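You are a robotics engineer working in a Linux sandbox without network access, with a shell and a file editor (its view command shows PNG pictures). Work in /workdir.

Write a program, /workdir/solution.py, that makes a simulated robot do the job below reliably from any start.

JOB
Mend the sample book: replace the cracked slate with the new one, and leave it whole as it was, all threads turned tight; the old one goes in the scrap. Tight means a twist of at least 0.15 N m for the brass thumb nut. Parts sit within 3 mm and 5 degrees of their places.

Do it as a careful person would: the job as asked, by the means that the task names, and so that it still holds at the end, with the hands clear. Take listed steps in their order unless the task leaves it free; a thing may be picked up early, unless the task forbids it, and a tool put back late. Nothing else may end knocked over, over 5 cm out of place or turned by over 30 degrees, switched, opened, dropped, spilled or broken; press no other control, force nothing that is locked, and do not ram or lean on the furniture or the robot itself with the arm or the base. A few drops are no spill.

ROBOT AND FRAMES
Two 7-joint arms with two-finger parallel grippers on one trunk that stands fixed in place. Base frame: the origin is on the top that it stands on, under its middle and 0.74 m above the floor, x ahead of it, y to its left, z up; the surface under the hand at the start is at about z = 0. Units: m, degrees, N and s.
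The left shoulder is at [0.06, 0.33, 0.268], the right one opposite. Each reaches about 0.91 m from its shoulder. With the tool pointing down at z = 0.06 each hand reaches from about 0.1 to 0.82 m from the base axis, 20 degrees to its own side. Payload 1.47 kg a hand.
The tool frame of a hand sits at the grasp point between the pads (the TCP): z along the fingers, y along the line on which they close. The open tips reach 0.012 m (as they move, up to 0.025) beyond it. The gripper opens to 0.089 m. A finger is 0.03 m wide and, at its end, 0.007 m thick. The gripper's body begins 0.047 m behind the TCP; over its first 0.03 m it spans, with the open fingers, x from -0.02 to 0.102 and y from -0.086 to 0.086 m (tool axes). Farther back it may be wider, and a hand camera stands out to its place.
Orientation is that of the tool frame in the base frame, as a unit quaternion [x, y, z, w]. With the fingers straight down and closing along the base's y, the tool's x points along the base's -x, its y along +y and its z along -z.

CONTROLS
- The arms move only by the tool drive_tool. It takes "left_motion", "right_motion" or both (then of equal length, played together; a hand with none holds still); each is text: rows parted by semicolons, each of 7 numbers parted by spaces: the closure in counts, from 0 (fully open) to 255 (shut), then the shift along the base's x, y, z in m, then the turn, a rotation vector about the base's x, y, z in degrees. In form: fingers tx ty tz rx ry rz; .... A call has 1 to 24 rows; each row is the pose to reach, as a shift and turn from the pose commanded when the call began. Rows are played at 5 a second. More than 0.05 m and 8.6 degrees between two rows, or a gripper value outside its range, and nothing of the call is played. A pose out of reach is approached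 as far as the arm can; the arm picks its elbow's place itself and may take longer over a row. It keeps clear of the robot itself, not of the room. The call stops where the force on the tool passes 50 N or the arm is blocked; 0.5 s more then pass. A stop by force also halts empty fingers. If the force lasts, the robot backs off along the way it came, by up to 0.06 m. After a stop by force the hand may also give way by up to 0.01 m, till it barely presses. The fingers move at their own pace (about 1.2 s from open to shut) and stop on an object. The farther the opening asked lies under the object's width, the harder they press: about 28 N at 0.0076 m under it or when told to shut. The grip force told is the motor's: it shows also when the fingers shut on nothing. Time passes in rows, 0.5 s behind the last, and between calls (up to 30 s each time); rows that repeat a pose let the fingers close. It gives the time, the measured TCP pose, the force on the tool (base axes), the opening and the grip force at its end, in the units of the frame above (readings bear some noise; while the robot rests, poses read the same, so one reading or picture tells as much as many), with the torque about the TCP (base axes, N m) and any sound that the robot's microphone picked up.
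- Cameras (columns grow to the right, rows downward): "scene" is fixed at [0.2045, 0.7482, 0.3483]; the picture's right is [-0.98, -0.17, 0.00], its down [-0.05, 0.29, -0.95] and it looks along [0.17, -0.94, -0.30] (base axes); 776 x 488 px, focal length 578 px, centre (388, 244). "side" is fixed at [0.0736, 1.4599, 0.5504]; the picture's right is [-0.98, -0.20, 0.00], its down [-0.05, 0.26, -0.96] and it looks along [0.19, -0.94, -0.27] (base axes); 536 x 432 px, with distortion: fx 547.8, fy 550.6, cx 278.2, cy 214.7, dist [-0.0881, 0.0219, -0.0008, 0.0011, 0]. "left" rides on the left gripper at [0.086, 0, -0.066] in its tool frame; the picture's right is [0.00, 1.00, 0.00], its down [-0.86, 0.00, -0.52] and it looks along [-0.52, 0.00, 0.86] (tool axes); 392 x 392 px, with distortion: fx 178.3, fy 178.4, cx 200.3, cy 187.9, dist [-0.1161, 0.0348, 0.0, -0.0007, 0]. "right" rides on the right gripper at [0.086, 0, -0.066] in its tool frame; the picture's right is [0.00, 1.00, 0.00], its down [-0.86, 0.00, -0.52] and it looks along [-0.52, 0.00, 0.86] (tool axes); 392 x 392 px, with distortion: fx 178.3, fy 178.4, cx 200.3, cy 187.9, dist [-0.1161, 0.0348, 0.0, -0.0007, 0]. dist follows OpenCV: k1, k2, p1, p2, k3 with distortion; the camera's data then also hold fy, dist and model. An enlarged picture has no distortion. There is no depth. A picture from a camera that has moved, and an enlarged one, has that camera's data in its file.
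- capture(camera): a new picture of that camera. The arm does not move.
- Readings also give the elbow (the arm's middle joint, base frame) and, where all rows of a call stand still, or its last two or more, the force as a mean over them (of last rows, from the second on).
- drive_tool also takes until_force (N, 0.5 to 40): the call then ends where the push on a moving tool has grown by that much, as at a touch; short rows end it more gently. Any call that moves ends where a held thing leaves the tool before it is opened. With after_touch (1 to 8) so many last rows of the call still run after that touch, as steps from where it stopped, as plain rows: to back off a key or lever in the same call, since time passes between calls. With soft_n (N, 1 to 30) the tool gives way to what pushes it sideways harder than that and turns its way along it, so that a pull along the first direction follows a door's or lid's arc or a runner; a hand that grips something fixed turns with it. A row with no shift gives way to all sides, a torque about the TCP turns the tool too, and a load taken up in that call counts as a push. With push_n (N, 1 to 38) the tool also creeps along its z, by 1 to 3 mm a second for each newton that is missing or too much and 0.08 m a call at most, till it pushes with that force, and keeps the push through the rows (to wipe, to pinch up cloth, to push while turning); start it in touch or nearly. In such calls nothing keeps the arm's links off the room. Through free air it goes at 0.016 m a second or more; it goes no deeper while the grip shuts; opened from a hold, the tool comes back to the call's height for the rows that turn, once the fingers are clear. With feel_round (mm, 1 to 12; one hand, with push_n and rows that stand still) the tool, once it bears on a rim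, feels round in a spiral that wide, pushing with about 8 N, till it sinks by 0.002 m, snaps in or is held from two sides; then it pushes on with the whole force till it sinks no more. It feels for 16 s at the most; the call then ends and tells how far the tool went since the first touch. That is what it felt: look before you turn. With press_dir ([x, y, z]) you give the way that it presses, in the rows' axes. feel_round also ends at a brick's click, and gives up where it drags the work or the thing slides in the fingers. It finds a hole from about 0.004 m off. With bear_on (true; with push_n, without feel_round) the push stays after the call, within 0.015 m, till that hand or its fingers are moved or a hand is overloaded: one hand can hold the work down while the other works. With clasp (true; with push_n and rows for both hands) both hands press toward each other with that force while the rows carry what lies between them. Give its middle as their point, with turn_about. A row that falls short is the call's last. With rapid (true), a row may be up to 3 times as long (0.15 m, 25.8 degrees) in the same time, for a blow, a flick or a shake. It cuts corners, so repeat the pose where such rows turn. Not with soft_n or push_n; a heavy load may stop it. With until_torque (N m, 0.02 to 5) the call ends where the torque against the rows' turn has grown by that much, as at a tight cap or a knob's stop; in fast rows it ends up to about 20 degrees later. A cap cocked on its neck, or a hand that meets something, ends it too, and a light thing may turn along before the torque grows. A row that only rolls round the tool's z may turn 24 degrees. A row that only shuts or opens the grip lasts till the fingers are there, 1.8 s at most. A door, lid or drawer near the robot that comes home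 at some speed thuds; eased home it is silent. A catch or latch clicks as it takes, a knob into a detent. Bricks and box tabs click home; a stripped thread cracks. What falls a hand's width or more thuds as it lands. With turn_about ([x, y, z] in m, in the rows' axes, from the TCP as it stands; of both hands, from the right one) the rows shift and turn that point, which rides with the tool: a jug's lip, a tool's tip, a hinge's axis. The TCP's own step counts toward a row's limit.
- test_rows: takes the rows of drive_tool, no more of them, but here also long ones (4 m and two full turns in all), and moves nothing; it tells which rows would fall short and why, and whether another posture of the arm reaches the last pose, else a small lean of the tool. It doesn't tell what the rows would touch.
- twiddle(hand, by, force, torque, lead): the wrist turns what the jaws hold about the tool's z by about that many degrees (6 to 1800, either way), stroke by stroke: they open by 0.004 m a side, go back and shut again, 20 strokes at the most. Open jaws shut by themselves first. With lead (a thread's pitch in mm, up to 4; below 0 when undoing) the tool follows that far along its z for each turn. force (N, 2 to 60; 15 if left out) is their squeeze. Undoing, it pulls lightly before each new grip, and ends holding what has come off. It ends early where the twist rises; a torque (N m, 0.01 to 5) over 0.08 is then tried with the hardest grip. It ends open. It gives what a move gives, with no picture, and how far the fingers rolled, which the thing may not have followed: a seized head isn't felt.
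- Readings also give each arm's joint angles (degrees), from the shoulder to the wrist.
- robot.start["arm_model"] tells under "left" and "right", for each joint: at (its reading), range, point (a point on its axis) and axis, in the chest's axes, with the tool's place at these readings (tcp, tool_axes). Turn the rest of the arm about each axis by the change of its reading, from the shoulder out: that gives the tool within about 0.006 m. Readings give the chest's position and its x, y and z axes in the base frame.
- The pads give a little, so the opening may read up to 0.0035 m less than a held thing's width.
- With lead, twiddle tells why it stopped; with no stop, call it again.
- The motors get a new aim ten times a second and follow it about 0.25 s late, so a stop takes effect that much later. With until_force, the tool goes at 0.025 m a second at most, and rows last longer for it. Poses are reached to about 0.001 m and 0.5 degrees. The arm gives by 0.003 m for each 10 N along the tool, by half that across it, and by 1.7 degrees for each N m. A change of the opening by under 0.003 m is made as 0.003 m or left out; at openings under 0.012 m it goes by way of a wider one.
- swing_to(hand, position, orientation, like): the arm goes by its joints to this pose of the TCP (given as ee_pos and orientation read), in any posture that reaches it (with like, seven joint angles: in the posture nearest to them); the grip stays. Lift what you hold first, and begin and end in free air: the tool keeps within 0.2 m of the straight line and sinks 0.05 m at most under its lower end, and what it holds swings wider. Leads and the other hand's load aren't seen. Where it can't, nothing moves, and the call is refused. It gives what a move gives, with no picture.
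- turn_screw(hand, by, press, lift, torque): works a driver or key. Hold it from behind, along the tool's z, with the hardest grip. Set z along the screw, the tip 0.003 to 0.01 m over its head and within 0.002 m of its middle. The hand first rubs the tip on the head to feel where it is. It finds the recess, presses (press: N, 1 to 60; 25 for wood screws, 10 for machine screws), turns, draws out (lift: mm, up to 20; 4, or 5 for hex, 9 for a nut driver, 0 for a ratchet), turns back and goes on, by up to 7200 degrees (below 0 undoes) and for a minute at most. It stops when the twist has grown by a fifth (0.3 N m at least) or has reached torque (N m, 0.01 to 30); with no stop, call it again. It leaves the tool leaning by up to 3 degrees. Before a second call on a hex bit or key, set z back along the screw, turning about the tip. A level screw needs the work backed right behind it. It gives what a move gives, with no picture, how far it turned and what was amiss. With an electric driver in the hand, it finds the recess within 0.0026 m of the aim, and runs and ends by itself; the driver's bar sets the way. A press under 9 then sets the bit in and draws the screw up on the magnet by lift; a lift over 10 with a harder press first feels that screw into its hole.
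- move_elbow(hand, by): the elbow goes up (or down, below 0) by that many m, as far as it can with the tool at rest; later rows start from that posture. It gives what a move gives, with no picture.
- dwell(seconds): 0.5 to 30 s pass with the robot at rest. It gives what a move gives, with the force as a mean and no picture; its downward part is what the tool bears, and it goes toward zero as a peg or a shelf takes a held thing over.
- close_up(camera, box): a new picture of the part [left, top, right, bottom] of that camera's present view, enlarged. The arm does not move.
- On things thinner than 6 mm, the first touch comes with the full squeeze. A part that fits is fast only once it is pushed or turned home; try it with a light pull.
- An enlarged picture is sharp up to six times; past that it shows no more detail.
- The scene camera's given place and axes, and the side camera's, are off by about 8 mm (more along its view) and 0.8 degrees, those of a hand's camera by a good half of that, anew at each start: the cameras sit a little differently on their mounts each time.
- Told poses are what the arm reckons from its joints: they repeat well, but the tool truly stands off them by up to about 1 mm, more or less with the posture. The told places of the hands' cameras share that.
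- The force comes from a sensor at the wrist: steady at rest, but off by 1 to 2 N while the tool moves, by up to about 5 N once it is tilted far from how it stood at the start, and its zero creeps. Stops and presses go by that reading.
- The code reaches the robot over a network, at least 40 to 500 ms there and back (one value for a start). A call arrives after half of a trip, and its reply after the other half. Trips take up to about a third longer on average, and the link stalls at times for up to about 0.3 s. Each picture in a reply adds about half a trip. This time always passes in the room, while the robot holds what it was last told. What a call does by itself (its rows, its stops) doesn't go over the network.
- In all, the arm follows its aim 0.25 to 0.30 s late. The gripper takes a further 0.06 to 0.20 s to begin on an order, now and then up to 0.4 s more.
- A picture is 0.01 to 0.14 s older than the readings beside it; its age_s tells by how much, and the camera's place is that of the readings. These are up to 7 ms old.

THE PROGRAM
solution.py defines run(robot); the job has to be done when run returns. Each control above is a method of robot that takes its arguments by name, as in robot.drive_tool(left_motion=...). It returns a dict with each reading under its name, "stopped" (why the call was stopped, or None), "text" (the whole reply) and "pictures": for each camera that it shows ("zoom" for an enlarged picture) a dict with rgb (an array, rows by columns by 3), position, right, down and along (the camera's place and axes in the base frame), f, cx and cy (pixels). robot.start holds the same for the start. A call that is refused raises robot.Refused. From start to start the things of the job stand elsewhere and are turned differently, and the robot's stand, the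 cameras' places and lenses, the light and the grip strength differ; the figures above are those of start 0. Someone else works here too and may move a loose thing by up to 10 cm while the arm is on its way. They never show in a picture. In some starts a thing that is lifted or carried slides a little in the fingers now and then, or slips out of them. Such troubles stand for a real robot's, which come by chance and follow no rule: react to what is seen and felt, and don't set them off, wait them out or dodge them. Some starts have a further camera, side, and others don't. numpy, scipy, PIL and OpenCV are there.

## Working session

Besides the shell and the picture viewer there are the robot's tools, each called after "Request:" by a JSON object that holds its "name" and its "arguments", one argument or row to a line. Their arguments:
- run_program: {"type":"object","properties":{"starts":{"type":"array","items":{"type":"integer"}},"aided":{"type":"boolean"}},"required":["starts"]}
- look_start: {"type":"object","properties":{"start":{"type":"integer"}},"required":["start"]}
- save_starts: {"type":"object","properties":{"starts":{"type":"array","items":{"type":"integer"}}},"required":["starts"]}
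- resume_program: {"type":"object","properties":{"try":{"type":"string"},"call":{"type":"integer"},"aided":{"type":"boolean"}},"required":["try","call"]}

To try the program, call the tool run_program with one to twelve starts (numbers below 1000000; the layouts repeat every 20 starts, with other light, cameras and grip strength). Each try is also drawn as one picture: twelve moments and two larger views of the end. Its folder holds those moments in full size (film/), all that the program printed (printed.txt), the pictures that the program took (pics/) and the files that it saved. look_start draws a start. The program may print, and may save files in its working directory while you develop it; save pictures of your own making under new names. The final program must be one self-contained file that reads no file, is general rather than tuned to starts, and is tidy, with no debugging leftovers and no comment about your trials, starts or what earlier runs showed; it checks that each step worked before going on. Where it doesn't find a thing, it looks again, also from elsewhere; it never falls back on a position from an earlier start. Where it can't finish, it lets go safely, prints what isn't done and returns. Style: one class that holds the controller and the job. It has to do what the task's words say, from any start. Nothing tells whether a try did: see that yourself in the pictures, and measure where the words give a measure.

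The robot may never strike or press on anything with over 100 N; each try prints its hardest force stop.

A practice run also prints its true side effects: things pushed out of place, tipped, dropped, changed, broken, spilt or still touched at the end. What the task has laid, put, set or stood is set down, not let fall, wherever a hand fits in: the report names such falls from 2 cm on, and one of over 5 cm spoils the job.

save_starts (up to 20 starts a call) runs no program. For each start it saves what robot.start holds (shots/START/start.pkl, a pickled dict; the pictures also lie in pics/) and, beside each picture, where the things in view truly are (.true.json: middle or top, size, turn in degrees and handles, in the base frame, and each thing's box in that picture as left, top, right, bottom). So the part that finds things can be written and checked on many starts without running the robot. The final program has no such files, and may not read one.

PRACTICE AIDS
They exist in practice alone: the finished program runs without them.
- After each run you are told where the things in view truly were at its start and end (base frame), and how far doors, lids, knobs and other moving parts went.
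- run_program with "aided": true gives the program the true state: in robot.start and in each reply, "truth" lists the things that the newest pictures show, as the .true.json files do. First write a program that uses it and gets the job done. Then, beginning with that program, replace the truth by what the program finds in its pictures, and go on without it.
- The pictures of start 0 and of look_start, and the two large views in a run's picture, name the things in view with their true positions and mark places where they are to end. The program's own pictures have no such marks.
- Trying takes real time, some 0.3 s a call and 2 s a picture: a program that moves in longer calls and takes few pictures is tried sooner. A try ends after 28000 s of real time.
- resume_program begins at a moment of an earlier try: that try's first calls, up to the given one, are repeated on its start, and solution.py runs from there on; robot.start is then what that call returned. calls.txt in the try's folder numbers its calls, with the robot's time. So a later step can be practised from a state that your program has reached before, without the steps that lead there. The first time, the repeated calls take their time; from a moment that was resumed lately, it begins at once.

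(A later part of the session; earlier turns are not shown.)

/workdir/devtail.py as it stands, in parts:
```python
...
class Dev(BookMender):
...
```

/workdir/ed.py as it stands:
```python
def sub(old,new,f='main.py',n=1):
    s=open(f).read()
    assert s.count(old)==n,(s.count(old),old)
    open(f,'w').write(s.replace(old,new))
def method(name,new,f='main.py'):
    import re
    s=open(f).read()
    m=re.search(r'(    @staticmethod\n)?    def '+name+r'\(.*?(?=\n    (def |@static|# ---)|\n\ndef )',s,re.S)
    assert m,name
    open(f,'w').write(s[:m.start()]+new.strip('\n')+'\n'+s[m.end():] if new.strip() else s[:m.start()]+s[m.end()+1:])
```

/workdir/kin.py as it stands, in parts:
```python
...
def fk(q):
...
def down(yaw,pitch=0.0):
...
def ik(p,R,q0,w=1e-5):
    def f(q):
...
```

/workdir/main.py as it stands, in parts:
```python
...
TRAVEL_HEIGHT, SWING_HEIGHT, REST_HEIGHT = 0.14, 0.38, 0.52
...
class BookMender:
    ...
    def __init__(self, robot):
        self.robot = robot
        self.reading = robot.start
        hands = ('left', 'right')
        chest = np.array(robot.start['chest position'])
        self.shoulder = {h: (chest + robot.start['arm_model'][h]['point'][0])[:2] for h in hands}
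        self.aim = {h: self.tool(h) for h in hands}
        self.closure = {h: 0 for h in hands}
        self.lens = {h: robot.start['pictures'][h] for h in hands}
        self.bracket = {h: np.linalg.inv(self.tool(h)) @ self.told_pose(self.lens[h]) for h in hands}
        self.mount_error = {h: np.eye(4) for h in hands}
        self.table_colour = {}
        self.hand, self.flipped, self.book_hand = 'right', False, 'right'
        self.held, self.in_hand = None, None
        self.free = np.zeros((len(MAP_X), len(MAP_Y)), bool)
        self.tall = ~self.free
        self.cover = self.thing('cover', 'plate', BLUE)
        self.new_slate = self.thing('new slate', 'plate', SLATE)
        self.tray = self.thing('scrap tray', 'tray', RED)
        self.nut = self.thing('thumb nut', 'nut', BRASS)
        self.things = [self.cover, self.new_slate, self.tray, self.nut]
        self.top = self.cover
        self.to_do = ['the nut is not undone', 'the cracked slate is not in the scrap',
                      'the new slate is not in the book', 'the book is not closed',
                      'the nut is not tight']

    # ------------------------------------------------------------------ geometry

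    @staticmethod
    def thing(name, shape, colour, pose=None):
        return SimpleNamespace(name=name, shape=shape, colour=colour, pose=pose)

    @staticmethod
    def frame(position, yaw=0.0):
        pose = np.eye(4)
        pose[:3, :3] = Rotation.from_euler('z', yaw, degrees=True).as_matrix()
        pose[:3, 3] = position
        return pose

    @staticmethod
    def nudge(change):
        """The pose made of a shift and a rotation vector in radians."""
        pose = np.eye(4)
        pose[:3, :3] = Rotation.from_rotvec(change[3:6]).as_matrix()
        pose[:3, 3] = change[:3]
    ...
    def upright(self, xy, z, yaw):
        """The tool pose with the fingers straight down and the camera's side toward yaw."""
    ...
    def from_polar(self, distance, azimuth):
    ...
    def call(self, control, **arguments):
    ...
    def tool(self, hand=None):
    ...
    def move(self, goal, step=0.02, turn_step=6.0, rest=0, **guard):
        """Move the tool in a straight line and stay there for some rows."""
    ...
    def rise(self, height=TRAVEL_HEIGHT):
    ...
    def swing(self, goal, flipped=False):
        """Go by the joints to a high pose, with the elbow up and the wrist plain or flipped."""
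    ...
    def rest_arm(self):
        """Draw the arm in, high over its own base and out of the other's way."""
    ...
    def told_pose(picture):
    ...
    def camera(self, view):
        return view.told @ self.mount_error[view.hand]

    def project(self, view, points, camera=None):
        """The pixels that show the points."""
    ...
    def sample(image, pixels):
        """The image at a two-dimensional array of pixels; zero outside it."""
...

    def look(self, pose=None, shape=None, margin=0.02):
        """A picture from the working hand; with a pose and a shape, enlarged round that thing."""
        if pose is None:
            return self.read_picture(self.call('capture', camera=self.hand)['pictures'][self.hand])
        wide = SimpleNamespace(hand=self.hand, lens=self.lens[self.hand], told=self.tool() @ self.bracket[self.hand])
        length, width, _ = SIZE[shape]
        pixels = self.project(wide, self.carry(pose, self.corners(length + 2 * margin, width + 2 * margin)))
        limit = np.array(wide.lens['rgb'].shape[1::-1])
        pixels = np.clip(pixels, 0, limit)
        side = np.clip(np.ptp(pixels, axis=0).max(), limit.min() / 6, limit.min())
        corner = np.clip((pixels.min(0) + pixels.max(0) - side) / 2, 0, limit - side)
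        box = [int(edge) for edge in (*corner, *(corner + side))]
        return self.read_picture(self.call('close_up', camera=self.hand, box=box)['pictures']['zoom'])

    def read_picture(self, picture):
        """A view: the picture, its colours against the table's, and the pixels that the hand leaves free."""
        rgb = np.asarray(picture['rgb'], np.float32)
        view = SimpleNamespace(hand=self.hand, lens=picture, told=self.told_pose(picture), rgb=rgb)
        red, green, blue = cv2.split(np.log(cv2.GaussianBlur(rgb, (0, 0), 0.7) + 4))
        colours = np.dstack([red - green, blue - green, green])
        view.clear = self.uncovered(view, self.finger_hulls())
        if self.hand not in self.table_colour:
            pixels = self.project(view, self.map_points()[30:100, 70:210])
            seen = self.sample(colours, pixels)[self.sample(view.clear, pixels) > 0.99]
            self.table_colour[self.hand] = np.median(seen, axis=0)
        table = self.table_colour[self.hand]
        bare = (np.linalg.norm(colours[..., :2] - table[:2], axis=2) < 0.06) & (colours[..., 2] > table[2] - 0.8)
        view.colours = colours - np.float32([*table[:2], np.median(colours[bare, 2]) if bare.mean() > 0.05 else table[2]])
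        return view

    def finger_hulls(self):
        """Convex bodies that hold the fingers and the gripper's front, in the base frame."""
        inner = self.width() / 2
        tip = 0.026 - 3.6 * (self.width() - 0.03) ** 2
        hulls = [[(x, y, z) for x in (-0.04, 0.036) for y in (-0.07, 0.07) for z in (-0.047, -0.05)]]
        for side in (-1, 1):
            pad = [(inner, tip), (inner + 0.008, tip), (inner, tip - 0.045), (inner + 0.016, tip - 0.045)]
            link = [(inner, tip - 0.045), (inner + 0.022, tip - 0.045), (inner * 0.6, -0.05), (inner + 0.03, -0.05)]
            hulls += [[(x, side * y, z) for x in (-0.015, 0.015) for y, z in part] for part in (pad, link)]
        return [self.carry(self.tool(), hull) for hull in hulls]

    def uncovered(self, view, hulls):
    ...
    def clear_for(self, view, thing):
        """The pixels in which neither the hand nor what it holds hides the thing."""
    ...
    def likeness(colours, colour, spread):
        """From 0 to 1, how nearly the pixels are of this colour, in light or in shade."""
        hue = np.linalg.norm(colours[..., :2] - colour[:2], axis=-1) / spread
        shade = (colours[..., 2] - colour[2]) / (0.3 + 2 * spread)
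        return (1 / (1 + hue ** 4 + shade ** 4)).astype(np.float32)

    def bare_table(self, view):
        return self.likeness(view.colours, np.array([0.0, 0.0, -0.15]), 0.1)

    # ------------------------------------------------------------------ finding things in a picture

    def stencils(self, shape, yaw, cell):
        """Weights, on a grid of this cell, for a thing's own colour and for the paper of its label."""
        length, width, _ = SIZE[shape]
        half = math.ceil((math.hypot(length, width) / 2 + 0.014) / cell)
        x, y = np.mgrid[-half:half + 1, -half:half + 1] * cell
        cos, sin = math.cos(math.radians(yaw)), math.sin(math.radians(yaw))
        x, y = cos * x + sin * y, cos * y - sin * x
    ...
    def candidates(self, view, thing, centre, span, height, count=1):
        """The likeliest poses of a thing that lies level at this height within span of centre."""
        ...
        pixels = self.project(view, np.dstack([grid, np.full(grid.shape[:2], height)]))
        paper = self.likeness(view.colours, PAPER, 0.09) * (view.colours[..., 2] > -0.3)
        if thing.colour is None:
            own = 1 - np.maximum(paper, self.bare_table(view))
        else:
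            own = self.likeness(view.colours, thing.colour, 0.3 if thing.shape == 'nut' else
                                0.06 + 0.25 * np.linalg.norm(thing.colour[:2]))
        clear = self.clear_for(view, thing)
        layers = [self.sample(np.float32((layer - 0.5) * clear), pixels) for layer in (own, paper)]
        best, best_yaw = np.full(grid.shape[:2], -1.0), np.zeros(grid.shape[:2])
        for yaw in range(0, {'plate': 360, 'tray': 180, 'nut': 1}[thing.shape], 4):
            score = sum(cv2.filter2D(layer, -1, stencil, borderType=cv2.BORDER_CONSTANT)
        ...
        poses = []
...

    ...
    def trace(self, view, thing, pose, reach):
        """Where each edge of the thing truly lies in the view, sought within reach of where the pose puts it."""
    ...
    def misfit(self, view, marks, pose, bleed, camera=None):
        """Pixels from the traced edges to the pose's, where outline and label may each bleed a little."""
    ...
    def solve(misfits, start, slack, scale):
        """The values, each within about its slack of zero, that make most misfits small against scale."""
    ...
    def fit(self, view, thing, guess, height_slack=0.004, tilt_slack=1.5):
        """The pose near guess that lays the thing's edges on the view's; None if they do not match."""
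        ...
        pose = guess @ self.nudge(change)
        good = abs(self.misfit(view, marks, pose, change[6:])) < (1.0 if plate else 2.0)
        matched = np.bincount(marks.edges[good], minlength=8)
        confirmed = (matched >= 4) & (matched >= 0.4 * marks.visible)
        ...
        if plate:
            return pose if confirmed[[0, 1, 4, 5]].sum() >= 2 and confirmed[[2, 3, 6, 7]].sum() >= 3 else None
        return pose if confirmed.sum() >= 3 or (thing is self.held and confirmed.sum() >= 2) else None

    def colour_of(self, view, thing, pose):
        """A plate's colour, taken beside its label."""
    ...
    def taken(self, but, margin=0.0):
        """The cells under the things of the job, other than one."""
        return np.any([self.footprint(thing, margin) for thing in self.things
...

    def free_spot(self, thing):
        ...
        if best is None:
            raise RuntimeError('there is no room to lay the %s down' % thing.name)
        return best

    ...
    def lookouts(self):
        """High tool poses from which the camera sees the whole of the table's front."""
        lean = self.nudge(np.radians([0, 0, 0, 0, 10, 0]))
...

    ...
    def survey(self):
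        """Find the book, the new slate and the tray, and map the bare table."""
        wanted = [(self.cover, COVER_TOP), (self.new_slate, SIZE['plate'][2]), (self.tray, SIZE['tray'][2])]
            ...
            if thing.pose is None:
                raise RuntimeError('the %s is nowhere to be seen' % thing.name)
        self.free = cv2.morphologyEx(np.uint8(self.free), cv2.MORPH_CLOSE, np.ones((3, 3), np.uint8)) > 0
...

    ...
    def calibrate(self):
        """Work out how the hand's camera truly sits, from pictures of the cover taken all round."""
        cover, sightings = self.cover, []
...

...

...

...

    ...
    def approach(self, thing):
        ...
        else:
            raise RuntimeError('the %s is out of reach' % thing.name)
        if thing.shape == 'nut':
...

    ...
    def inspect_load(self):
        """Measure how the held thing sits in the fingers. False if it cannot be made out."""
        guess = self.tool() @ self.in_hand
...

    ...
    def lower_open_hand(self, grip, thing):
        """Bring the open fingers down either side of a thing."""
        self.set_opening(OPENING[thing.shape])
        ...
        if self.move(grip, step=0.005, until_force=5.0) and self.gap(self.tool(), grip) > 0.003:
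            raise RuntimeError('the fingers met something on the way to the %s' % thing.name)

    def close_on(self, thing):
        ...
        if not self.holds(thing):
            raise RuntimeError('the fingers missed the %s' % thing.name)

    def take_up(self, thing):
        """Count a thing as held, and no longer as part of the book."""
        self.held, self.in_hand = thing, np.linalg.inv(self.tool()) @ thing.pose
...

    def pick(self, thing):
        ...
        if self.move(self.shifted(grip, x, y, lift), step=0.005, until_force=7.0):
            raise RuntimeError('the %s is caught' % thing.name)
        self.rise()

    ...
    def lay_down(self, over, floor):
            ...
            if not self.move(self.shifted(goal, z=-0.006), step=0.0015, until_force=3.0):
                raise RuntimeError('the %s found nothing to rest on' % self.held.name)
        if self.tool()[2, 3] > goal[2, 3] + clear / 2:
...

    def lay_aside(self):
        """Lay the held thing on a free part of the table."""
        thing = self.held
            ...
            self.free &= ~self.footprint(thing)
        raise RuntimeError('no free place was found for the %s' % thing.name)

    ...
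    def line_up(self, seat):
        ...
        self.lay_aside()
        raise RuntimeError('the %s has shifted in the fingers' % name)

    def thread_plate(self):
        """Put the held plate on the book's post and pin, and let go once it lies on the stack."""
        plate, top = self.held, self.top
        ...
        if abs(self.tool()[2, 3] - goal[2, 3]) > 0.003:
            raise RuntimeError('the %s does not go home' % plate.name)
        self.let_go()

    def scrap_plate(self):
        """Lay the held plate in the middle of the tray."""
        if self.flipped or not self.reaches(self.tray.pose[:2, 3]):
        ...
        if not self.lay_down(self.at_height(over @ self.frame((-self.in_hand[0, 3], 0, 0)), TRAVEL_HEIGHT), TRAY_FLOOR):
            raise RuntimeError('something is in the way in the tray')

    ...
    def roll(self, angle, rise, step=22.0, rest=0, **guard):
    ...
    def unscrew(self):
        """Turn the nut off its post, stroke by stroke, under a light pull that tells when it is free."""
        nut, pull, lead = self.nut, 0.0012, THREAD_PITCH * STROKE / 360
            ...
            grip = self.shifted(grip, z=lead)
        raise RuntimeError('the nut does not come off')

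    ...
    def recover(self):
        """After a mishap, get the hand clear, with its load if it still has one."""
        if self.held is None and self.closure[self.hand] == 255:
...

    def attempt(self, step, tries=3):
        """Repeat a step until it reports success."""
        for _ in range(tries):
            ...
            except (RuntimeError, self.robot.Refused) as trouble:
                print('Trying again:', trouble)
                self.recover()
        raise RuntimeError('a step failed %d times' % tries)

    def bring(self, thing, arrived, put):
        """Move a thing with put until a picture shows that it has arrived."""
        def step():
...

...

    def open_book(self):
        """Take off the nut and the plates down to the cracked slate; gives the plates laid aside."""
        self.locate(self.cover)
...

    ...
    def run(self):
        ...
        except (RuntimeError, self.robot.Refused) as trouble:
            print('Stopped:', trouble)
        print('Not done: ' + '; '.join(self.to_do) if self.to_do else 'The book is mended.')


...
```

```bash
cd /workdir && cat kin.py | head -50; grep -h "swing" runs/015_start8/printed.txt | head; grep -h "swing<" runs/018_start*/log.txt | sed -E 's/F \[.*w/w/' | cut -c1-150 | sort | uniq | head -20
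```

```text
import pickle,numpy as np,math
from scipy.spatial.transform import Rotation as Rot
from scipy.optimize import least_squares
np.set_printoptions(precision=3,suppress=True,linewidth=200)
st=pickle.load(open('shots/0/start.pkl','rb'))
m=st['arm_model']['right']; chest=np.array(st['chest position'])
def rod(a,t):
    K=np.array([[0,-a[2],a[1]],[a[2],0,-a[0]],[-a[1],a[0],0]]); return np.eye(3)+math.sin(t)*K+(1-math.cos(t))*K@K
AX=[np.array(a)/np.linalg.norm(a) for a in m['axis']]; PT=np.array(m['point'])
def fk(q):
    R=np.eye(3); t=np.zeros(3); pts=[]
    for a,p,d in zip(AX,PT,np.radians(np.array(q)-m['at'])):
        pts.append(R@p+t+chest); Q=rod(a,d); t=R@(p-Q@p)+t; R=R@Q
    return R@np.array(m['tcp'])+t+chest, R@np.array(m['tool_axes']).T, np.array(pts)
def down(yaw,pitch=0.0):
    a=math.radians(yaw)
    return np.array([[math.cos(a),math.sin(a),0],[math.sin(a),-math.cos(a),0],[0,0,-1.0]])@Rot.from_euler('y',pitch,degrees=True).as_matrix()
lo,hi=np.array(m['range']).T
def ik(p,R,q0,w=1e-5):
    def f(q):
        P,Q,_=fk(q); return np.r_[(P-p),0.2*Rot.from_matrix(Q@R.T).as_rotvec(),w*(q-q0)]
    r=least_squares(f,np.clip(q0,lo+1,hi-1),bounds=(lo,hi)); return r.x,np.linalg.norm(r.fun[:6])
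if __name__=='__main__':
    print(fk([18,-115,-80,181,-79,115,136])[0], fk([-15,-21,6,179,6,22,8])[0])
    for r in (0.12,0.15,0.18,0.22,0.3,0.4,0.5,0.55,0.6):
      for z in (0.025,0.15):
        for q5 in (165,130):
            q,e=ik(np.array([0.06+r,-0.33,z]),down(90),np.array([0,0,0,140,q5,-30,90.]))
            print(r,z,q.round(0),'%.4f'%e,fk(q)[2][3],end=' | ')
        print()
swing 6.5 [0.2602, 0.3602, 0.5196] yaw -0.11 tilt 0.00 0.00 F [-0.4, 0.4, 0.0] M [-0.03, -0.07, 0.0] w 0.0887 0.2 q [-10, -37, 0, 98, 0, 119, -9] 
swing 11.7 [0.2993, -0.3298, 0.2998] yaw 64.01 tilt -0.26 -0.02 F [0.0, 0.0, 0.1] M [0.0, 0.01, 0.0] w 0.0887 0.1 q [2, -48, -1, 144, -1, 85, -63] 
swing 17.1 [0.2599, -0.3599, 0.2496] yaw 64.01 tilt -0.12 0.19 F [0.1, 0.0, 0.0] M [0.01, 0.02, 0.0] w 0.0887 0.0 q [14, -25, -15, 136, 173, -68, 119] 
196 381s swing<take_posture r (314.0 -383.7 380.3 y-22.73 t-0.02,-0.11) w66.3 q [22, -14, -26, 105, 174, -88, -160] 
215 418s swing<take_posture r (316.6 -371.4 380.3 y-30.27 t-0.25,-0.05) w66.3 q [-22, -41, 7, 126, 5, 95, 14] 
22 43s swing<rest_arm r (159.7 -503.0 520.4 y-59.85 t0.26,-0.02) w88.8 q [-58, -38, -1, 98, -1, 119, 1] 
23 42s swing<rest_arm r (160.2 -503.7 520.2 y-59.75 t0.20,-0.11) w88.8 q [-58, -38, -1, 98, -1, 119, 1] 
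23 45s swing<take_posture l (254.0 157.5 379.4 y-40.13 t-0.19,-0.18) w88.8 q [30, -41, 7, 126, 4, 95, -4] 
232 407s swing<take_posture r (319.8 -333.0 379.9 y-43.07 t-0.11,0.04) w66.3 q [34, -14, -27, 105, 174, -88, -129] 
24 44s swing<take_posture l (254.2 157.5 379.5 y-39.88 t-0.15,-0.07) w88.8 q [30, -41, 7, 126, 4, 95, -4] 
3 6s swing<rest_arm l (256.3 364.5 519.9 y10.21 t0.21,0.25) w88.9 q [-10, -38, 0, 99, 0, 119, 0] 
3 6s swing<rest_arm l (256.6 365.2 520.2 y9.87 t0.00,0.00) w88.8 q [-10, -38, 0, 98, 0, 119, 0] 
3 6s swing<rest_arm l (256.7 364.3 519.6 y10.10 t0.24,-0.09) w88.8 q [-10, -38, 0, 99, 0, 119, 0] 
3 7s swing<rest_arm l (256.1 364.8 520.2 y10.21 t0.11,0.01) w88.8 q [-10, -38, 0, 98, 0, 119, 0] 
3 7s swing<rest_arm l (256.8 364.9 519.9 y10.21 t-0.10,-0.12) w88.8 q [-10, -38, 0, 98, 0, 119, 0] 
3 7s swing<rest_arm l (257.1 364.6 520.2 y9.98 t0.11,0.01) w88.9 q [-10, -38, 0, 98, 0, 119, 0] 
4 10s swing<survey r (360.1 -169.9 439.8 y0.13 t10.16,0.12) w88.9 q [35, -30, -2, 112, -7, 89, 33] 
4 11s swing<survey r (359.9 -169.9 440.2 y0.14 t10.16,0.24) w88.8 q [37, -30, -3, 112, -7, 90, 34] 
4 11s swing<survey r (360.0 -169.7 440.2 y0.01 t10.05,0.11) w88.8 q [36, -30, -3, 112, -7, 90, 34] 
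4 11s swing<survey r (360.2 -169.7 439.6 y-0.12 t9.82,-0.01) w88.9 q [34, -30, -1, 112, -6, 90, 32] 
4 9s swing<survey r (359.8 -169.5 440.2 y0.00 t10.05,0.00) w88.8 q [35, -30, -2, 112, -6, 90, 33] 
4 9s swing<survey r (360.0 -169.9 439.5 y0.13 t10.05,0.12) w88.8 q [35, -30, -2, 112, -6, 89, 33] 
```

```bash
cd /workdir && cat > t8.py <<'EOF'
from kin import *
def P(r,az,z): return np.array([0.06+r*math.cos(math.radians(az)),-0.33+r*math.sin(math.radians(az)),z])
def sol(r,az,z,rel,st):
    like=[az,-35,0,110,0,100,-rel] if st==0 else [az-30*st,-20,20*st,110,-165*st,-88,st*(160-abs(rel))]
    q,e=ik(P(r,az,z),down(az+rel),np.array(like,float)); return q,e
def dev(qa,qb):
    pts=np.array([fk(qa+(qb-qa)*t)[0] for t in np.linspace(0,1,41)]); a,b=pts[0],pts[-1]
    d=b-a; t=np.clip((pts-a)@d/(d@d+1e-9),0,1); 
    return np.linalg.norm(pts-a-t[:,None]*d,axis=1).max().round(3), (min(a[2],b[2])-pts[:,2].min()).round(3), np.hypot(pts[:,0]-.06,pts[:,1]+.33).max().round(3)
q0=np.array([34,-28,-49,107,160,-92,-82.]); print('refused',dev(q0,sol(.26,-42,.38,-68,0)[0]))
print('ok',dev(np.array([51,11,12,78,-3,91,-9.]),np.array([34,-14,-27,105,174,-88,-129.])))
for z in (0.22,0.26,0.3,0.38):
  for rn,rf in ((.24,.2),(.24,.24),(.3,.2),(.3,.24)):
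    n,e1=sol(rn,0,z,50,0); f,e2=sol(rf,0,z,50,1); g,e3=sol(rf,0,z,-50,-1)
    print(z,rn,rf,dev(n,f),dev(f,g),f.round(0),'%.3f'%max(e1,e2,e3))
EOF
python3 t8.py
```

```text
refused (np.float64(0.368), np.float64(0.004), np.float64(0.511))
ok (np.float64(0.407), np.float64(0.003), np.float64(0.661))
0.22 0.24 0.2 (np.float64(0.267), np.float64(0.004), np.float64(0.455)) (np.float64(0.515), np.float64(0.0), np.float64(0.433)) [ -32.  -25.   23.  141. -169.  -63.  114.] 0.000
0.22 0.24 0.24 (np.float64(0.281), np.float64(0.003), np.float64(0.474)) (np.float64(0.513), np.float64(0.0), np.float64(0.475)) [ -32.  -16.   26.  133. -172.  -62.  119.] 0.000
0.22 0.3 0.2 (np.float64(0.232), np.float64(0.004), np.float64(0.481)) (np.float64(0.515), np.float64(0.0), np.float64(0.433)) [ -32.  -25.   23.  141. -169.  -63.  114.] 0.000
0.22 0.3 0.24 (np.float64(0.245), np.float64(0.004), np.float64(0.499)) (np.float64(0.513), np.float64(0.0), np.float64(0.475)) [ -32.  -16.   26.  133. -172.  -62.  119.] 0.000
0.26 0.24 0.2 (np.float64(0.292), np.float64(0.004), np.float64(0.465)) (np.float64(0.523), np.float64(0.0), np.float64(0.404)) [ -32.  -27.   22.  135. -170.  -70.  114.] 0.000
0.26 0.24 0.24 (np.float64(0.306), np.float64(0.004), np.float64(0.485)) (np.float64(0.522), np.float64(0.0), np.float64(0.441)) [ -33.  -18.   25.  128. -172.  -68.  118.] 0.000
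0.26 0.3 0.2 (np.float64(0.259), np.float64(0.004), np.float64(0.491)) (np.float64(0.523), np.float64(0.0), np.float64(0.404)) [ -32.  -27.   22.  135. -170.  -70.  114.] 0.000
0.26 0.3 0.24 (np.float64(0.271), np.float64(0.004), np.float64(0.51)) (np.float64(0.522), np.float64(0.0), np.float64(0.441)) [ -33.  -18.   25.  128. -172.  -68.  118.] 0.000
0.3 0.24 0.2 (np.float64(0.315), np.float64(0.005), np.float64(0.472)) (np.float64(0.523), np.float64(0.0), np.float64(0.379)) [ -32.  -27.   21.  129. -170.  -77.  114.] 0.000
0.3 0.24 0.24 (np.float64(0.328), np.float64(0.004), np.float64(0.493)) (np.float64(0.524), np.float64(0.0), np.float64(0.413)) [ -33.  -19.   24.  123. -172.  -75.  118.] 0.000
0.3 0.3 0.2 (np.float64(0.283), np.float64(0.005), np.float64(0.498)) (np.float64(0.523), np.float64(0.0), np.float64(0.379)) [ -32.  -27.   21.  129. -170.  -77.  114.] 0.000
0.3 0.3 0.24 (np.float64(0.295), np.float64(0.005), np.float64(0.518)) (np.float64(0.524), np.float64(0.0), np.float64(0.413)) [ -33.  -19.   24.  123. -172.  -75.  118.] 0.000
0.38 0.24 0.2 (np.float64(0.355), np.float64(0.005), np.float64(0.477)) (np.float64(0.503), np.float64(0.0), np.float64(0.333)) [ -33.  -26.   20.  115. -172.  -90.  115.] 0.000
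0.38 0.24 0.24 (np.float64(0.368), np.float64(0.005), np.float64(0.501)) (np.float64(0.507), np.float64(0.0), np.float64(0.362)) [ -33.  -18.   24.  108. -173.  -88.  119.] 0.000
0.38 0.3 0.2 (np.float64(0.327), np.float64(0.005), np.float64(0.503)) (np.float64(0.503), np.float64(0.0), np.float64(0.333)) [ -33.  -26.   20.  115. -172.  -90.  115.] 0.000
0.38 0.3 0.24 (np.float64(0.338), np.float64(0.005), np.float64(0.525)) (np.float64(0.507), np.float64(0.0), np.float64(0.362)) [ -33.  -18.   24.  108. -173.  -88.  119.] 0.000
```

```bash
cd /workdir && cat > x1.py <<'EOF'
def experiment(s):
    s.hand='left'; s.rise(SWING_HEIGHT); s.hand='right'; s.rise(SWING_HEIGHT); s.hand='left'; s.rest_arm(); s.hand='right'
    s.swing(s.upright(s.from_polar(0.3,-20),0.38,-20))
    def sw(st,z,rel):
        az=-20; g=s.upright(s.from_polar(0.2 if st else 0.3,az),z,az+rel)
        like=[az,-35,0,120,0,80,-rel] if st==0 else [az-30*st,-25,20*st,130,-168*st,-75,st*(163-abs(rel))]
        t=s.reading['time_s']
        try: s.call('swing_to',hand='right',position=g[:3,3].tolist(),orientation=Rotation.from_matrix(g[:3,:3]).as_quat().tolist(),like=like); s.aim['right']=s.tool(); s.flipped=st!=0; return '%d:%.0fs%s'%(st,s.reading['time_s']-t,'' if (abs(s.reading['right_joint angles'][4])>90)==(st!=0) else '!')
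        except s.robot.Refused as e: return '%d:REF'%st
    for z in (0.36,0.3,0.26):
        for rel in (30,70):
            print(z,rel,[sw(st,z,r) for st,r in ((0,0),(1,rel),(0,0),(-1,-rel),(0,0))])
    for st in (1,-1):
        sw(0,0.3,0); sw(st,0.3,50*st)
        for r,z,rel in ((0.163,0.115,50),(0.163,0.115,100),(0.163,0.115,0),(0.163,0.115,100),(0.135,0.115,100),(0.135,0.115,0),(0.34,0.115,0),(0.34,0.14,100),(0.25,0.2,50)):
            try:
                g=s.upright(s.from_polar(r,-20),z,-20+st*rel); s.move(g,step=0.03,turn_step=8); e=''
            except RuntimeError as x: e=str([v for k,v in s.reading.items() if 'reach' in k])[:120]
            print(st,r,z,rel,[round(q) for q in s.reading['right_joint angles']],e)
def run(robot):
    experiment(Dev(robot))
EOF
cat main.py devtail.py x1.py > solution.py
```

```text
(no output)
```

Request:
{"name": "run_program", "arguments": {
  "starts": [15],
  "aided": true
}}

```text
start 15: the program ran to its end; ended at 201 s after 56 calls; force stops 0; side effects: none; picture: runs/021_start15/film.png
truly, at the start (base frame, m): sample book back middle [0.244, -0.09, 0.039], turned -81.0 degrees; cork sample middle [0.244, -0.09, 0.021], turned -81.0 degrees; brick sample middle [0.244, -0.09, 0.031], turned -81.0 degrees; new slate middle [0.41, -0.192, 0.005], turned 154.0 degrees; oak sample middle [0.244, -0.09, 0.051], turned -81.0 degrees; sample book cover middle [0.244, -0.09, 0.061], turned -81.0 degrees; brass thumb nut middle [0.235, -0.03, 0.073], turned -81.0 degrees; cracked slate middle [0.244, -0.09, 0.041], turned -81.0 degrees; scrap top [0.42, 0.108, 0.004], turned -106.0 degrees; scrap tray middle [0.42, 0.108, 0.013], turned -106.0 degrees; sample book leaflet middle [0.669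, -0.11, 0.133], turned -100.0 degrees
truly, at the end (base frame, m): sample book back middle [0.244, -0.09, 0.039], turned -81.0 degrees; cork sample middle [0.244, -0.09, 0.021], turned -81.0 degrees; brick sample middle [0.244, -0.09, 0.031], turned -81.0 degrees; new slate middle [0.41, -0.192, 0.005], turned 154.0 degrees; oak sample middle [0.244, -0.09, 0.051], turned -81.0 degrees; sample book cover middle [0.244, -0.09, 0.061], turned -81.0 degrees; brass thumb nut middle [0.235, -0.03, 0.073], turned -81.0 degrees; cracked slate middle [0.244, -0.09, 0.041], turned -81.0 degrees; scrap top [0.42, 0.108, 0.004], turned -106.0 degrees
0.36 30 ['0:1s', '1:6s', '0:5s', '-1:5s', '0:6s']
0.36 70 ['0:1s', '1:5s', '0:7s', '-1:5s', '0:6s']
0.3 30 ['0:1s', '1:5s', '0:5s', '-1:6s', '0:5s']
0.3 70 ['0:1s', '1:6s', '0:4s', '-1:5s', '0:5s']
0.26 30 ['0:1s', '1:4s', '0:5s', '-1:5s', '0:5s']
0.26 70 ['0:1s', '1:5s', '0:4s', '-1:4s', '0:5s']
1 0.163 0.115 50 [-53, -22, 25, 158, -167, -44, 111] 
1 0.163 0.115 100 [-37, -20, 13, 157, -173, -43, 70] 
1 0.163 0.115 0 [-72, -28, 38, 159, -157, -47, 146] 
1 0.163 0.115 100 [-43, -21, 18, 157, -171, -43, 67] 
1 0.135 0.115 100 [-43, -23, 17, 159, -171, -44, 66] ["row 1 (row 1: the arm would meet the robot's body; short by 0.019 m and 0.0 degrees)"]
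1 0.135 0.115 0 [-72, -31, 36, 161, -156, -48, 57] ["row 3 (row 3: the arm would meet the robot's body; short by 0.002 m and 9.0 degrees)"]
1 0.34 0.115 0 [-138, -39, 97, 126, -134, -59, 132] 
1 0.34 0.14 100 [-142, -22, 110, 121, -154, -54, 52] 
1 0.25 0.2 50 [-103, -35, 59, 137, -147, -66, 87] 
-1 0.163 0.115 50 [14, -23, -25, 158, 166, -44, -110] 
-1 0.163 0.115 100 [-1, -21, -14, 157, 173, -43, -69] 
-1 0.163 0.115 0 [33, -28, -39, 159, 156, -47, -145] 
-1 0.163 0.115 100 [3, -21, -17, 158, 171, -43, -66] 
-1 0.135 0.115 100 [3, -23, -16, 159, 170, -44, -66] ["row 1 (row 1: the arm would meet the robot's body; short by 0.02 m and 0.0 degrees)"]
-1 0.135 0.115 0 [57, -52, -46, 168, 140, -61, -113] 
-1 0.34 0.115 0 [97, -45, -93, 127, 128, -64, -127] 
-1 0.34 0.14 100 [103, -22, -111, 121, 155, -54, -53] 
-1 0.25 0.2 50 [65, -36, -60, 137, 146, -67, -85]
```

```bash
cd /workdir && grep -h "^367 " runs/018_start13/log.txt | sed 's/.*stopped.:/:/' | cut -c1-200; grep -h "^427 " runs/018_start0/log.txt | sed 's/.*stopped.:/:/' | cut -c1-200; grep -h "fit.*thumb nut (" runs/018_start*/log.txt | sed -E 's/guess \([^)]*\)//' | cut -c1-110 | head -14
python3 - <<'EOF'
s=open('main_v1.py').read()
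def part(a,b): 
    i=s.index('    # '+'-'*66+' '+a); j=s.index('    # '+'-'*66+' '+b) if b else len(s); return s[i:j]
open('p_pictures.py','w').write(part('pictures','finding things'))
open('p_finding.py','w').write(part('finding things','the map'))
EOF
cat > p_head.py <<'EOF'
"""Mend the sample book: change its cracked slate for the new one.

The thumb nut is undone, the samples above the cracked slate are laid aside, the cracked slate
goes in the scrap tray, and the book is built up again round the new slate and screwed tight.
The right arm does the work. Things are found with its hand camera; the last millimetres are
felt with its wrist sensor. Lengths are in m, angles in degrees, poses are 4 x 4 matrices in
the base frame. The pose of a thing is that of the middle of its top face.
"""
import itertools
import math
from types import SimpleNamespace

import cv2
import numpy as np
from scipy.optimize import least_squares, minimize
from scipy.spatial.transform import Rotation

# The parts. A plate's x axis points from its hole for the post to its hole for the pin.
SIZE = {'plate': (0.17, 0.05, 0.01), 'nut': (0.0294, 0.0294, 0.014), 'tray': (0.23, 0.115, 0.026)}
BACK_SIZE = (0.2, 0.08, 0.016)
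LABEL_SIZE, LABEL_CENTRE = (0.07, 0.024), (0.008, 0.0, 0.0007)
POST_X, POST_WIDTH, POST_TOP, POST_SHOULDER = -0.06, 0.008, 0.078, 0.063
PIN_X, PIN_WIDTH, PIN_TOP = 0.06, 0.004, 0.0648
COVER_TOP, NUT_TOP = 0.066, 0.08
TRAY_FLOOR, TRAY_WALL = 0.004, 0.005
THREAD_PITCH, THREAD_LENGTH = 0.00125, 0.008
SNUG_TORQUE, TIGHT_TORQUE = 0.15, 0.28

# Colours as ln(red / green), ln(blue / green) and ln(green), less those of the table.
BLUE = np.array([-0.37, 0.63, -0.55])
SLATE = np.array([-0.105, 0.24, -0.55])
RED = np.array([1.0, 0.12, -0.9])
BRASS = np.array([0.13, -0.55, -0.15])
PAPER = np.array([-0.05, 0.16, 0.15])

# The hand.
FINGERS_DOWN = np.diag([1.0, -1.0, -1.0, 1.0])
FULL_OPENING = 0.0888
GRIP_HEIGHT = {'plate': 0.0145, 'nut': 0.0135}
OPENING = {'plate': 0.066, 'nut': 0.044}
CARRY_HEIGHT, HOVER_HEIGHT, SWING_HEIGHT = 0.115, 0.14, 0.33
SIDE_STIFFNESS = 6700.0

# The arm's stances: the wrist plain (0) or, for work near the shoulder, flipped to either side.
REACH = {0: (0.222, 0.68), 1: (0.14, 0.32), -1: (0.14, 0.32)}
WRIST_RANGE = {0: (-135.0, 135.0), 1: (0.0, 115.0), -1: (-115.0, 0.0)}
STROKE = {0: (-75.0, 75.0), 1: (5.0, 88.0), -1: (-88.0, -5.0)}
CAMERA_OFFSET, CAMERA_KEEP_OUT = 0.086, 0.165

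# The map of the table: its cell, and the x and y of its cells.
CELL = 0.005
MAP_X, MAP_Y = np.arange(0.0, 0.75, CELL), np.arange(-0.85, 0.5, CELL)


class BookMender:
    """The controller of the robot and the steps of the job."""

    def __init__(self, robot):
        self.robot = robot
        self.reading = robot.start
        self.shoulder = np.add(robot.start['chest position'], robot.start['arm_model']['right']['point'][0])[:2]
        self.aim, self.closure, self.stance = self.tool(), 0, None
        self.lens = robot.start['pictures']['right']
        self.bracket = np.linalg.inv(self.tool()) @ self.told_pose(self.lens)
        self.mount_error, self.table_colour = np.eye(4), None
        self.held, self.in_hand, self.misses = None, None, 0
        self.free = np.zeros((len(MAP_X), len(MAP_Y)), bool)
        self.tall = ~self.free
        self.top = self.thing('cover', 'plate', BLUE)
        self.new_slate = self.thing('new slate', 'plate', SLATE)
        self.cracked_slate = None
        self.tray = self.thing('scrap tray', 'tray', RED)
        self.nut = self.thing('thumb nut', 'nut', BRASS)
        self.things = [self.top, self.new_slate, self.tray, self.nut]
        self.to_do = ['the book is not opened', 'the cracked slate is not in the scrap',
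                      'the new slate is not in the book', 'the book is not closed', 'the nut is not tight']

    # ------------------------------------------------------------------ geometry

    @staticmethod
    def thing(name, shape, colour, pose=None):
        return SimpleNamespace(name=name, shape=shape, colour=colour, pose=pose)

    @staticmethod
    def frame(position, yaw=0.0):
        pose = np.eye(4)
        pose[:3, :3] = Rotation.from_euler('z', yaw, degrees=True).as_matrix()
        pose[:3, 3] = position
        return pose

    @staticmethod
    def nudge(change):
        """The pose made of a shift and a rotation vector in radians."""
        pose = np.eye(4)
        pose[:3, :3] = Rotation.from_rotvec(change[3:6]).as_matrix()
        pose[:3, 3] = change[:3]
        return pose

    @staticmethod
    def shifted(pose, x=0.0, y=0.0, z=0.0):
        moved = pose.copy()
        moved[:3, 3] += (x, y, z)
        return moved

    @staticmethod
    def carry(pose, points):
        return np.asarray(points, float) @ pose[:3, :3].T + pose[:3, 3]

    @staticmethod
    def wrap(angle):
        return (angle + 180.0) % 360.0 - 180.0

    @staticmethod
    def yaw(pose):
        return math.degrees(math.atan2(pose[1, 0], pose[0, 0]))

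    @staticmethod
    def tilt(pose):
        return math.degrees(math.acos(min(1.0, abs(pose[2, 2]))))

    @staticmethod
    def turn(start, end):
        return Rotation.from_matrix(end[:3, :3] @ start[:3, :3].T).as_rotvec(degrees=True)

    @staticmethod
    def gap(one, other, axes=3):
        return float(np.linalg.norm(one[:axes, 3] - other[:axes, 3]))

    @staticmethod
    def corners(length, width, z=0.0):
        return np.array([(x * length / 2, y * width / 2, z) for x, y in ((1, 1), (-1, 1), (-1, -1), (1, -1))])

    def vertices(self, shape):
        length, width, depth = SIZE[shape]
        if shape == 'nut':
            return np.array([(length / 2 * math.cos(angle), length / 2 * math.sin(angle), z)
                             for z in (0.0, -depth) for angle in np.radians(range(0, 360, 30))])
        return np.vstack([self.corners(length, width, z) for z in (0.0, -depth)])

    def at_height(self, pose, z):
        return self.shifted(pose, z=z - pose[2, 3])

    def level(self, pose, z=None):
        return self.frame((pose[0, 3], pose[1, 3], pose[2, 3] if z is None else z), self.yaw(pose))

    def upright(self, xy, z, yaw):
        """The tool pose with the fingers straight down and the camera's side toward yaw."""
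        return self.frame((xy[0], xy[1], z), yaw) @ FINGERS_DOWN

    def polar(self, xy):
        """Distance and azimuth of a point from the shoulder."""
        x, y = np.moveaxis(np.asarray(xy) - self.shoulder, -1, 0)
        return np.hypot(x, y), np.degrees(np.arctan2(y, x))

    def from_polar(self, distance, azimuth, z, wrist):
        """The upright tool pose there, the camera's side turned by wrist from pointing away from the shoulder."""
        way = np.array([math.cos(math.radians(azimuth)), math.sin(math.radians(azimuth))])
        return self.upright(self.shoulder + distance * way, z, azimuth + wrist)

    def leeway(self, xy, yaw, stance):
        """How far an upright tool is within the arm's reach in a stance; below 0 if it is out of it."""
        distance, azimuth = self.polar(xy)
        (near, far), (least, most) = REACH[stance], WRIST_RANGE[stance]
        wrist = self.wrap(yaw - azimuth)
        camera = abs(distance + CAMERA_OFFSET * np.exp(1j * np.radians(wrist)))
        return np.min([distance - near, far - distance, camera - CAMERA_KEEP_OUT,
                       0.002 * (wrist - least), 0.002 * (most - wrist)], axis=0)

    def reaches(self, tool, stance, spare=0.0):
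        return self.leeway(tool[:2, 3], self.yaw(tool), stance) >= spare

    # ------------------------------------------------------------------ motion

    def call(self, control, **arguments):
        reply = getattr(self.robot, control)(**arguments)
        if 'right_ee_pos' in reply:
            self.reading = reply
        return reply

    def tool(self):
        pose = self.frame(self.reading['right_ee_pos'])
        pose[:3, :3] = Rotation.from_quat(self.reading['right_orientation']).as_matrix()
        return pose

    def force(self):
        return np.array(self.reading.get('right_mean force', self.reading['right_wrist_force']))

    def moment(self):
        return np.array(self.reading['right_moment'])

    def width(self):
        return self.reading['right_grip_width']

    def play(self, poses, guard=None, **options):
        """Drive the tool through the poses, one to a row. True if it met the guard's force or torque."""
        for first in range(0, len(poses), 24):
            chunk = poses[first:first + 24]
            rows = ['%d %.5f %.5f %.5f %.3f %.3f %.3f'
                    % (self.closure, *(pose[:3, 3] - self.aim[:3, 3]), *self.turn(self.aim, pose)) for pose in chunk]
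            reply = self.call('drive_tool', right_motion=';'.join(rows), **(guard or {}), **options)
            short = any('out of reach' in key for key in reply)
            self.aim = self.tool() if reply['stopped'] or short or options else chunk[-1]
            self.check_hold()
            if short and (self.gap(self.aim, chunk[-1]) > 0.002 or abs(self.turn(self.aim, chunk[-1])).max() > 2):
                raise RuntimeError('the arm fell short of its aim')
            if reply['stopped']:
                if guard is None or 'left the tool' in reply['stopped']:
                    raise RuntimeError('the arm ' + reply['stopped'])
                return True
        return False

    def holds(self, thing):
        return abs(self.width() - SIZE[thing.shape][1]) < 0.006

    def check_hold(self):
        if self.held is not None and not self.holds(self.held):
            lost, self.held = self.held, None
            lost.pose = self.level(self.tool() @ self.in_hand, SIZE[lost.shape][2])
            raise RuntimeError('the %s left the fingers' % lost.name)

    def line(self, goal, step, turn_step):
        """The poses, no farther apart than these steps, of the straight way to goal."""
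        shift, turn = goal[:3, 3] - self.aim[:3, 3], self.turn(self.aim, goal)
        count = max(1, math.ceil(np.linalg.norm(shift) / step), math.ceil(np.linalg.norm(turn) / turn_step))
        poses = []
        for share in np.arange(1, count + 1) / count:
            pose = self.shifted(self.aim, *(share * shift))
            pose[:3, :3] = Rotation.from_rotvec(share * turn, degrees=True).as_matrix() @ self.aim[:3, :3]
            poses.append(pose)
        return poses

    def move(self, goal, step=0.02, turn_step=6.0, rest=0, **guard):
        """Move the tool in a straight line and stay there for some rows. True if it met the guard."""
        return self.play(self.line(goal, step, turn_step) + [goal] * rest, guard or None)

    def set_opening(self, opening):
        closure = int(round(255 * (1 - opening / FULL_OPENING)))
        if closure != self.closure:
            self.closure = closure
            self.play([self.aim])

    def rise(self, height=HOVER_HEIGHT):
        if self.aim[2, 3] < height - 0.002:
            self.move(self.at_height(self.aim, height), step=0.03)

    def route(self, start, end):
        """A way with one bend at most: clear of the shoulder and of tall things, and with a load over bare table."""
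        bends = np.stack(np.meshgrid(MAP_X[::6], MAP_Y[::6]), -1).reshape(-1, 2)
        bends = np.vstack([(start + end) / 2, bends])
        share = np.linspace(0, 1, 16)[:, None, None]
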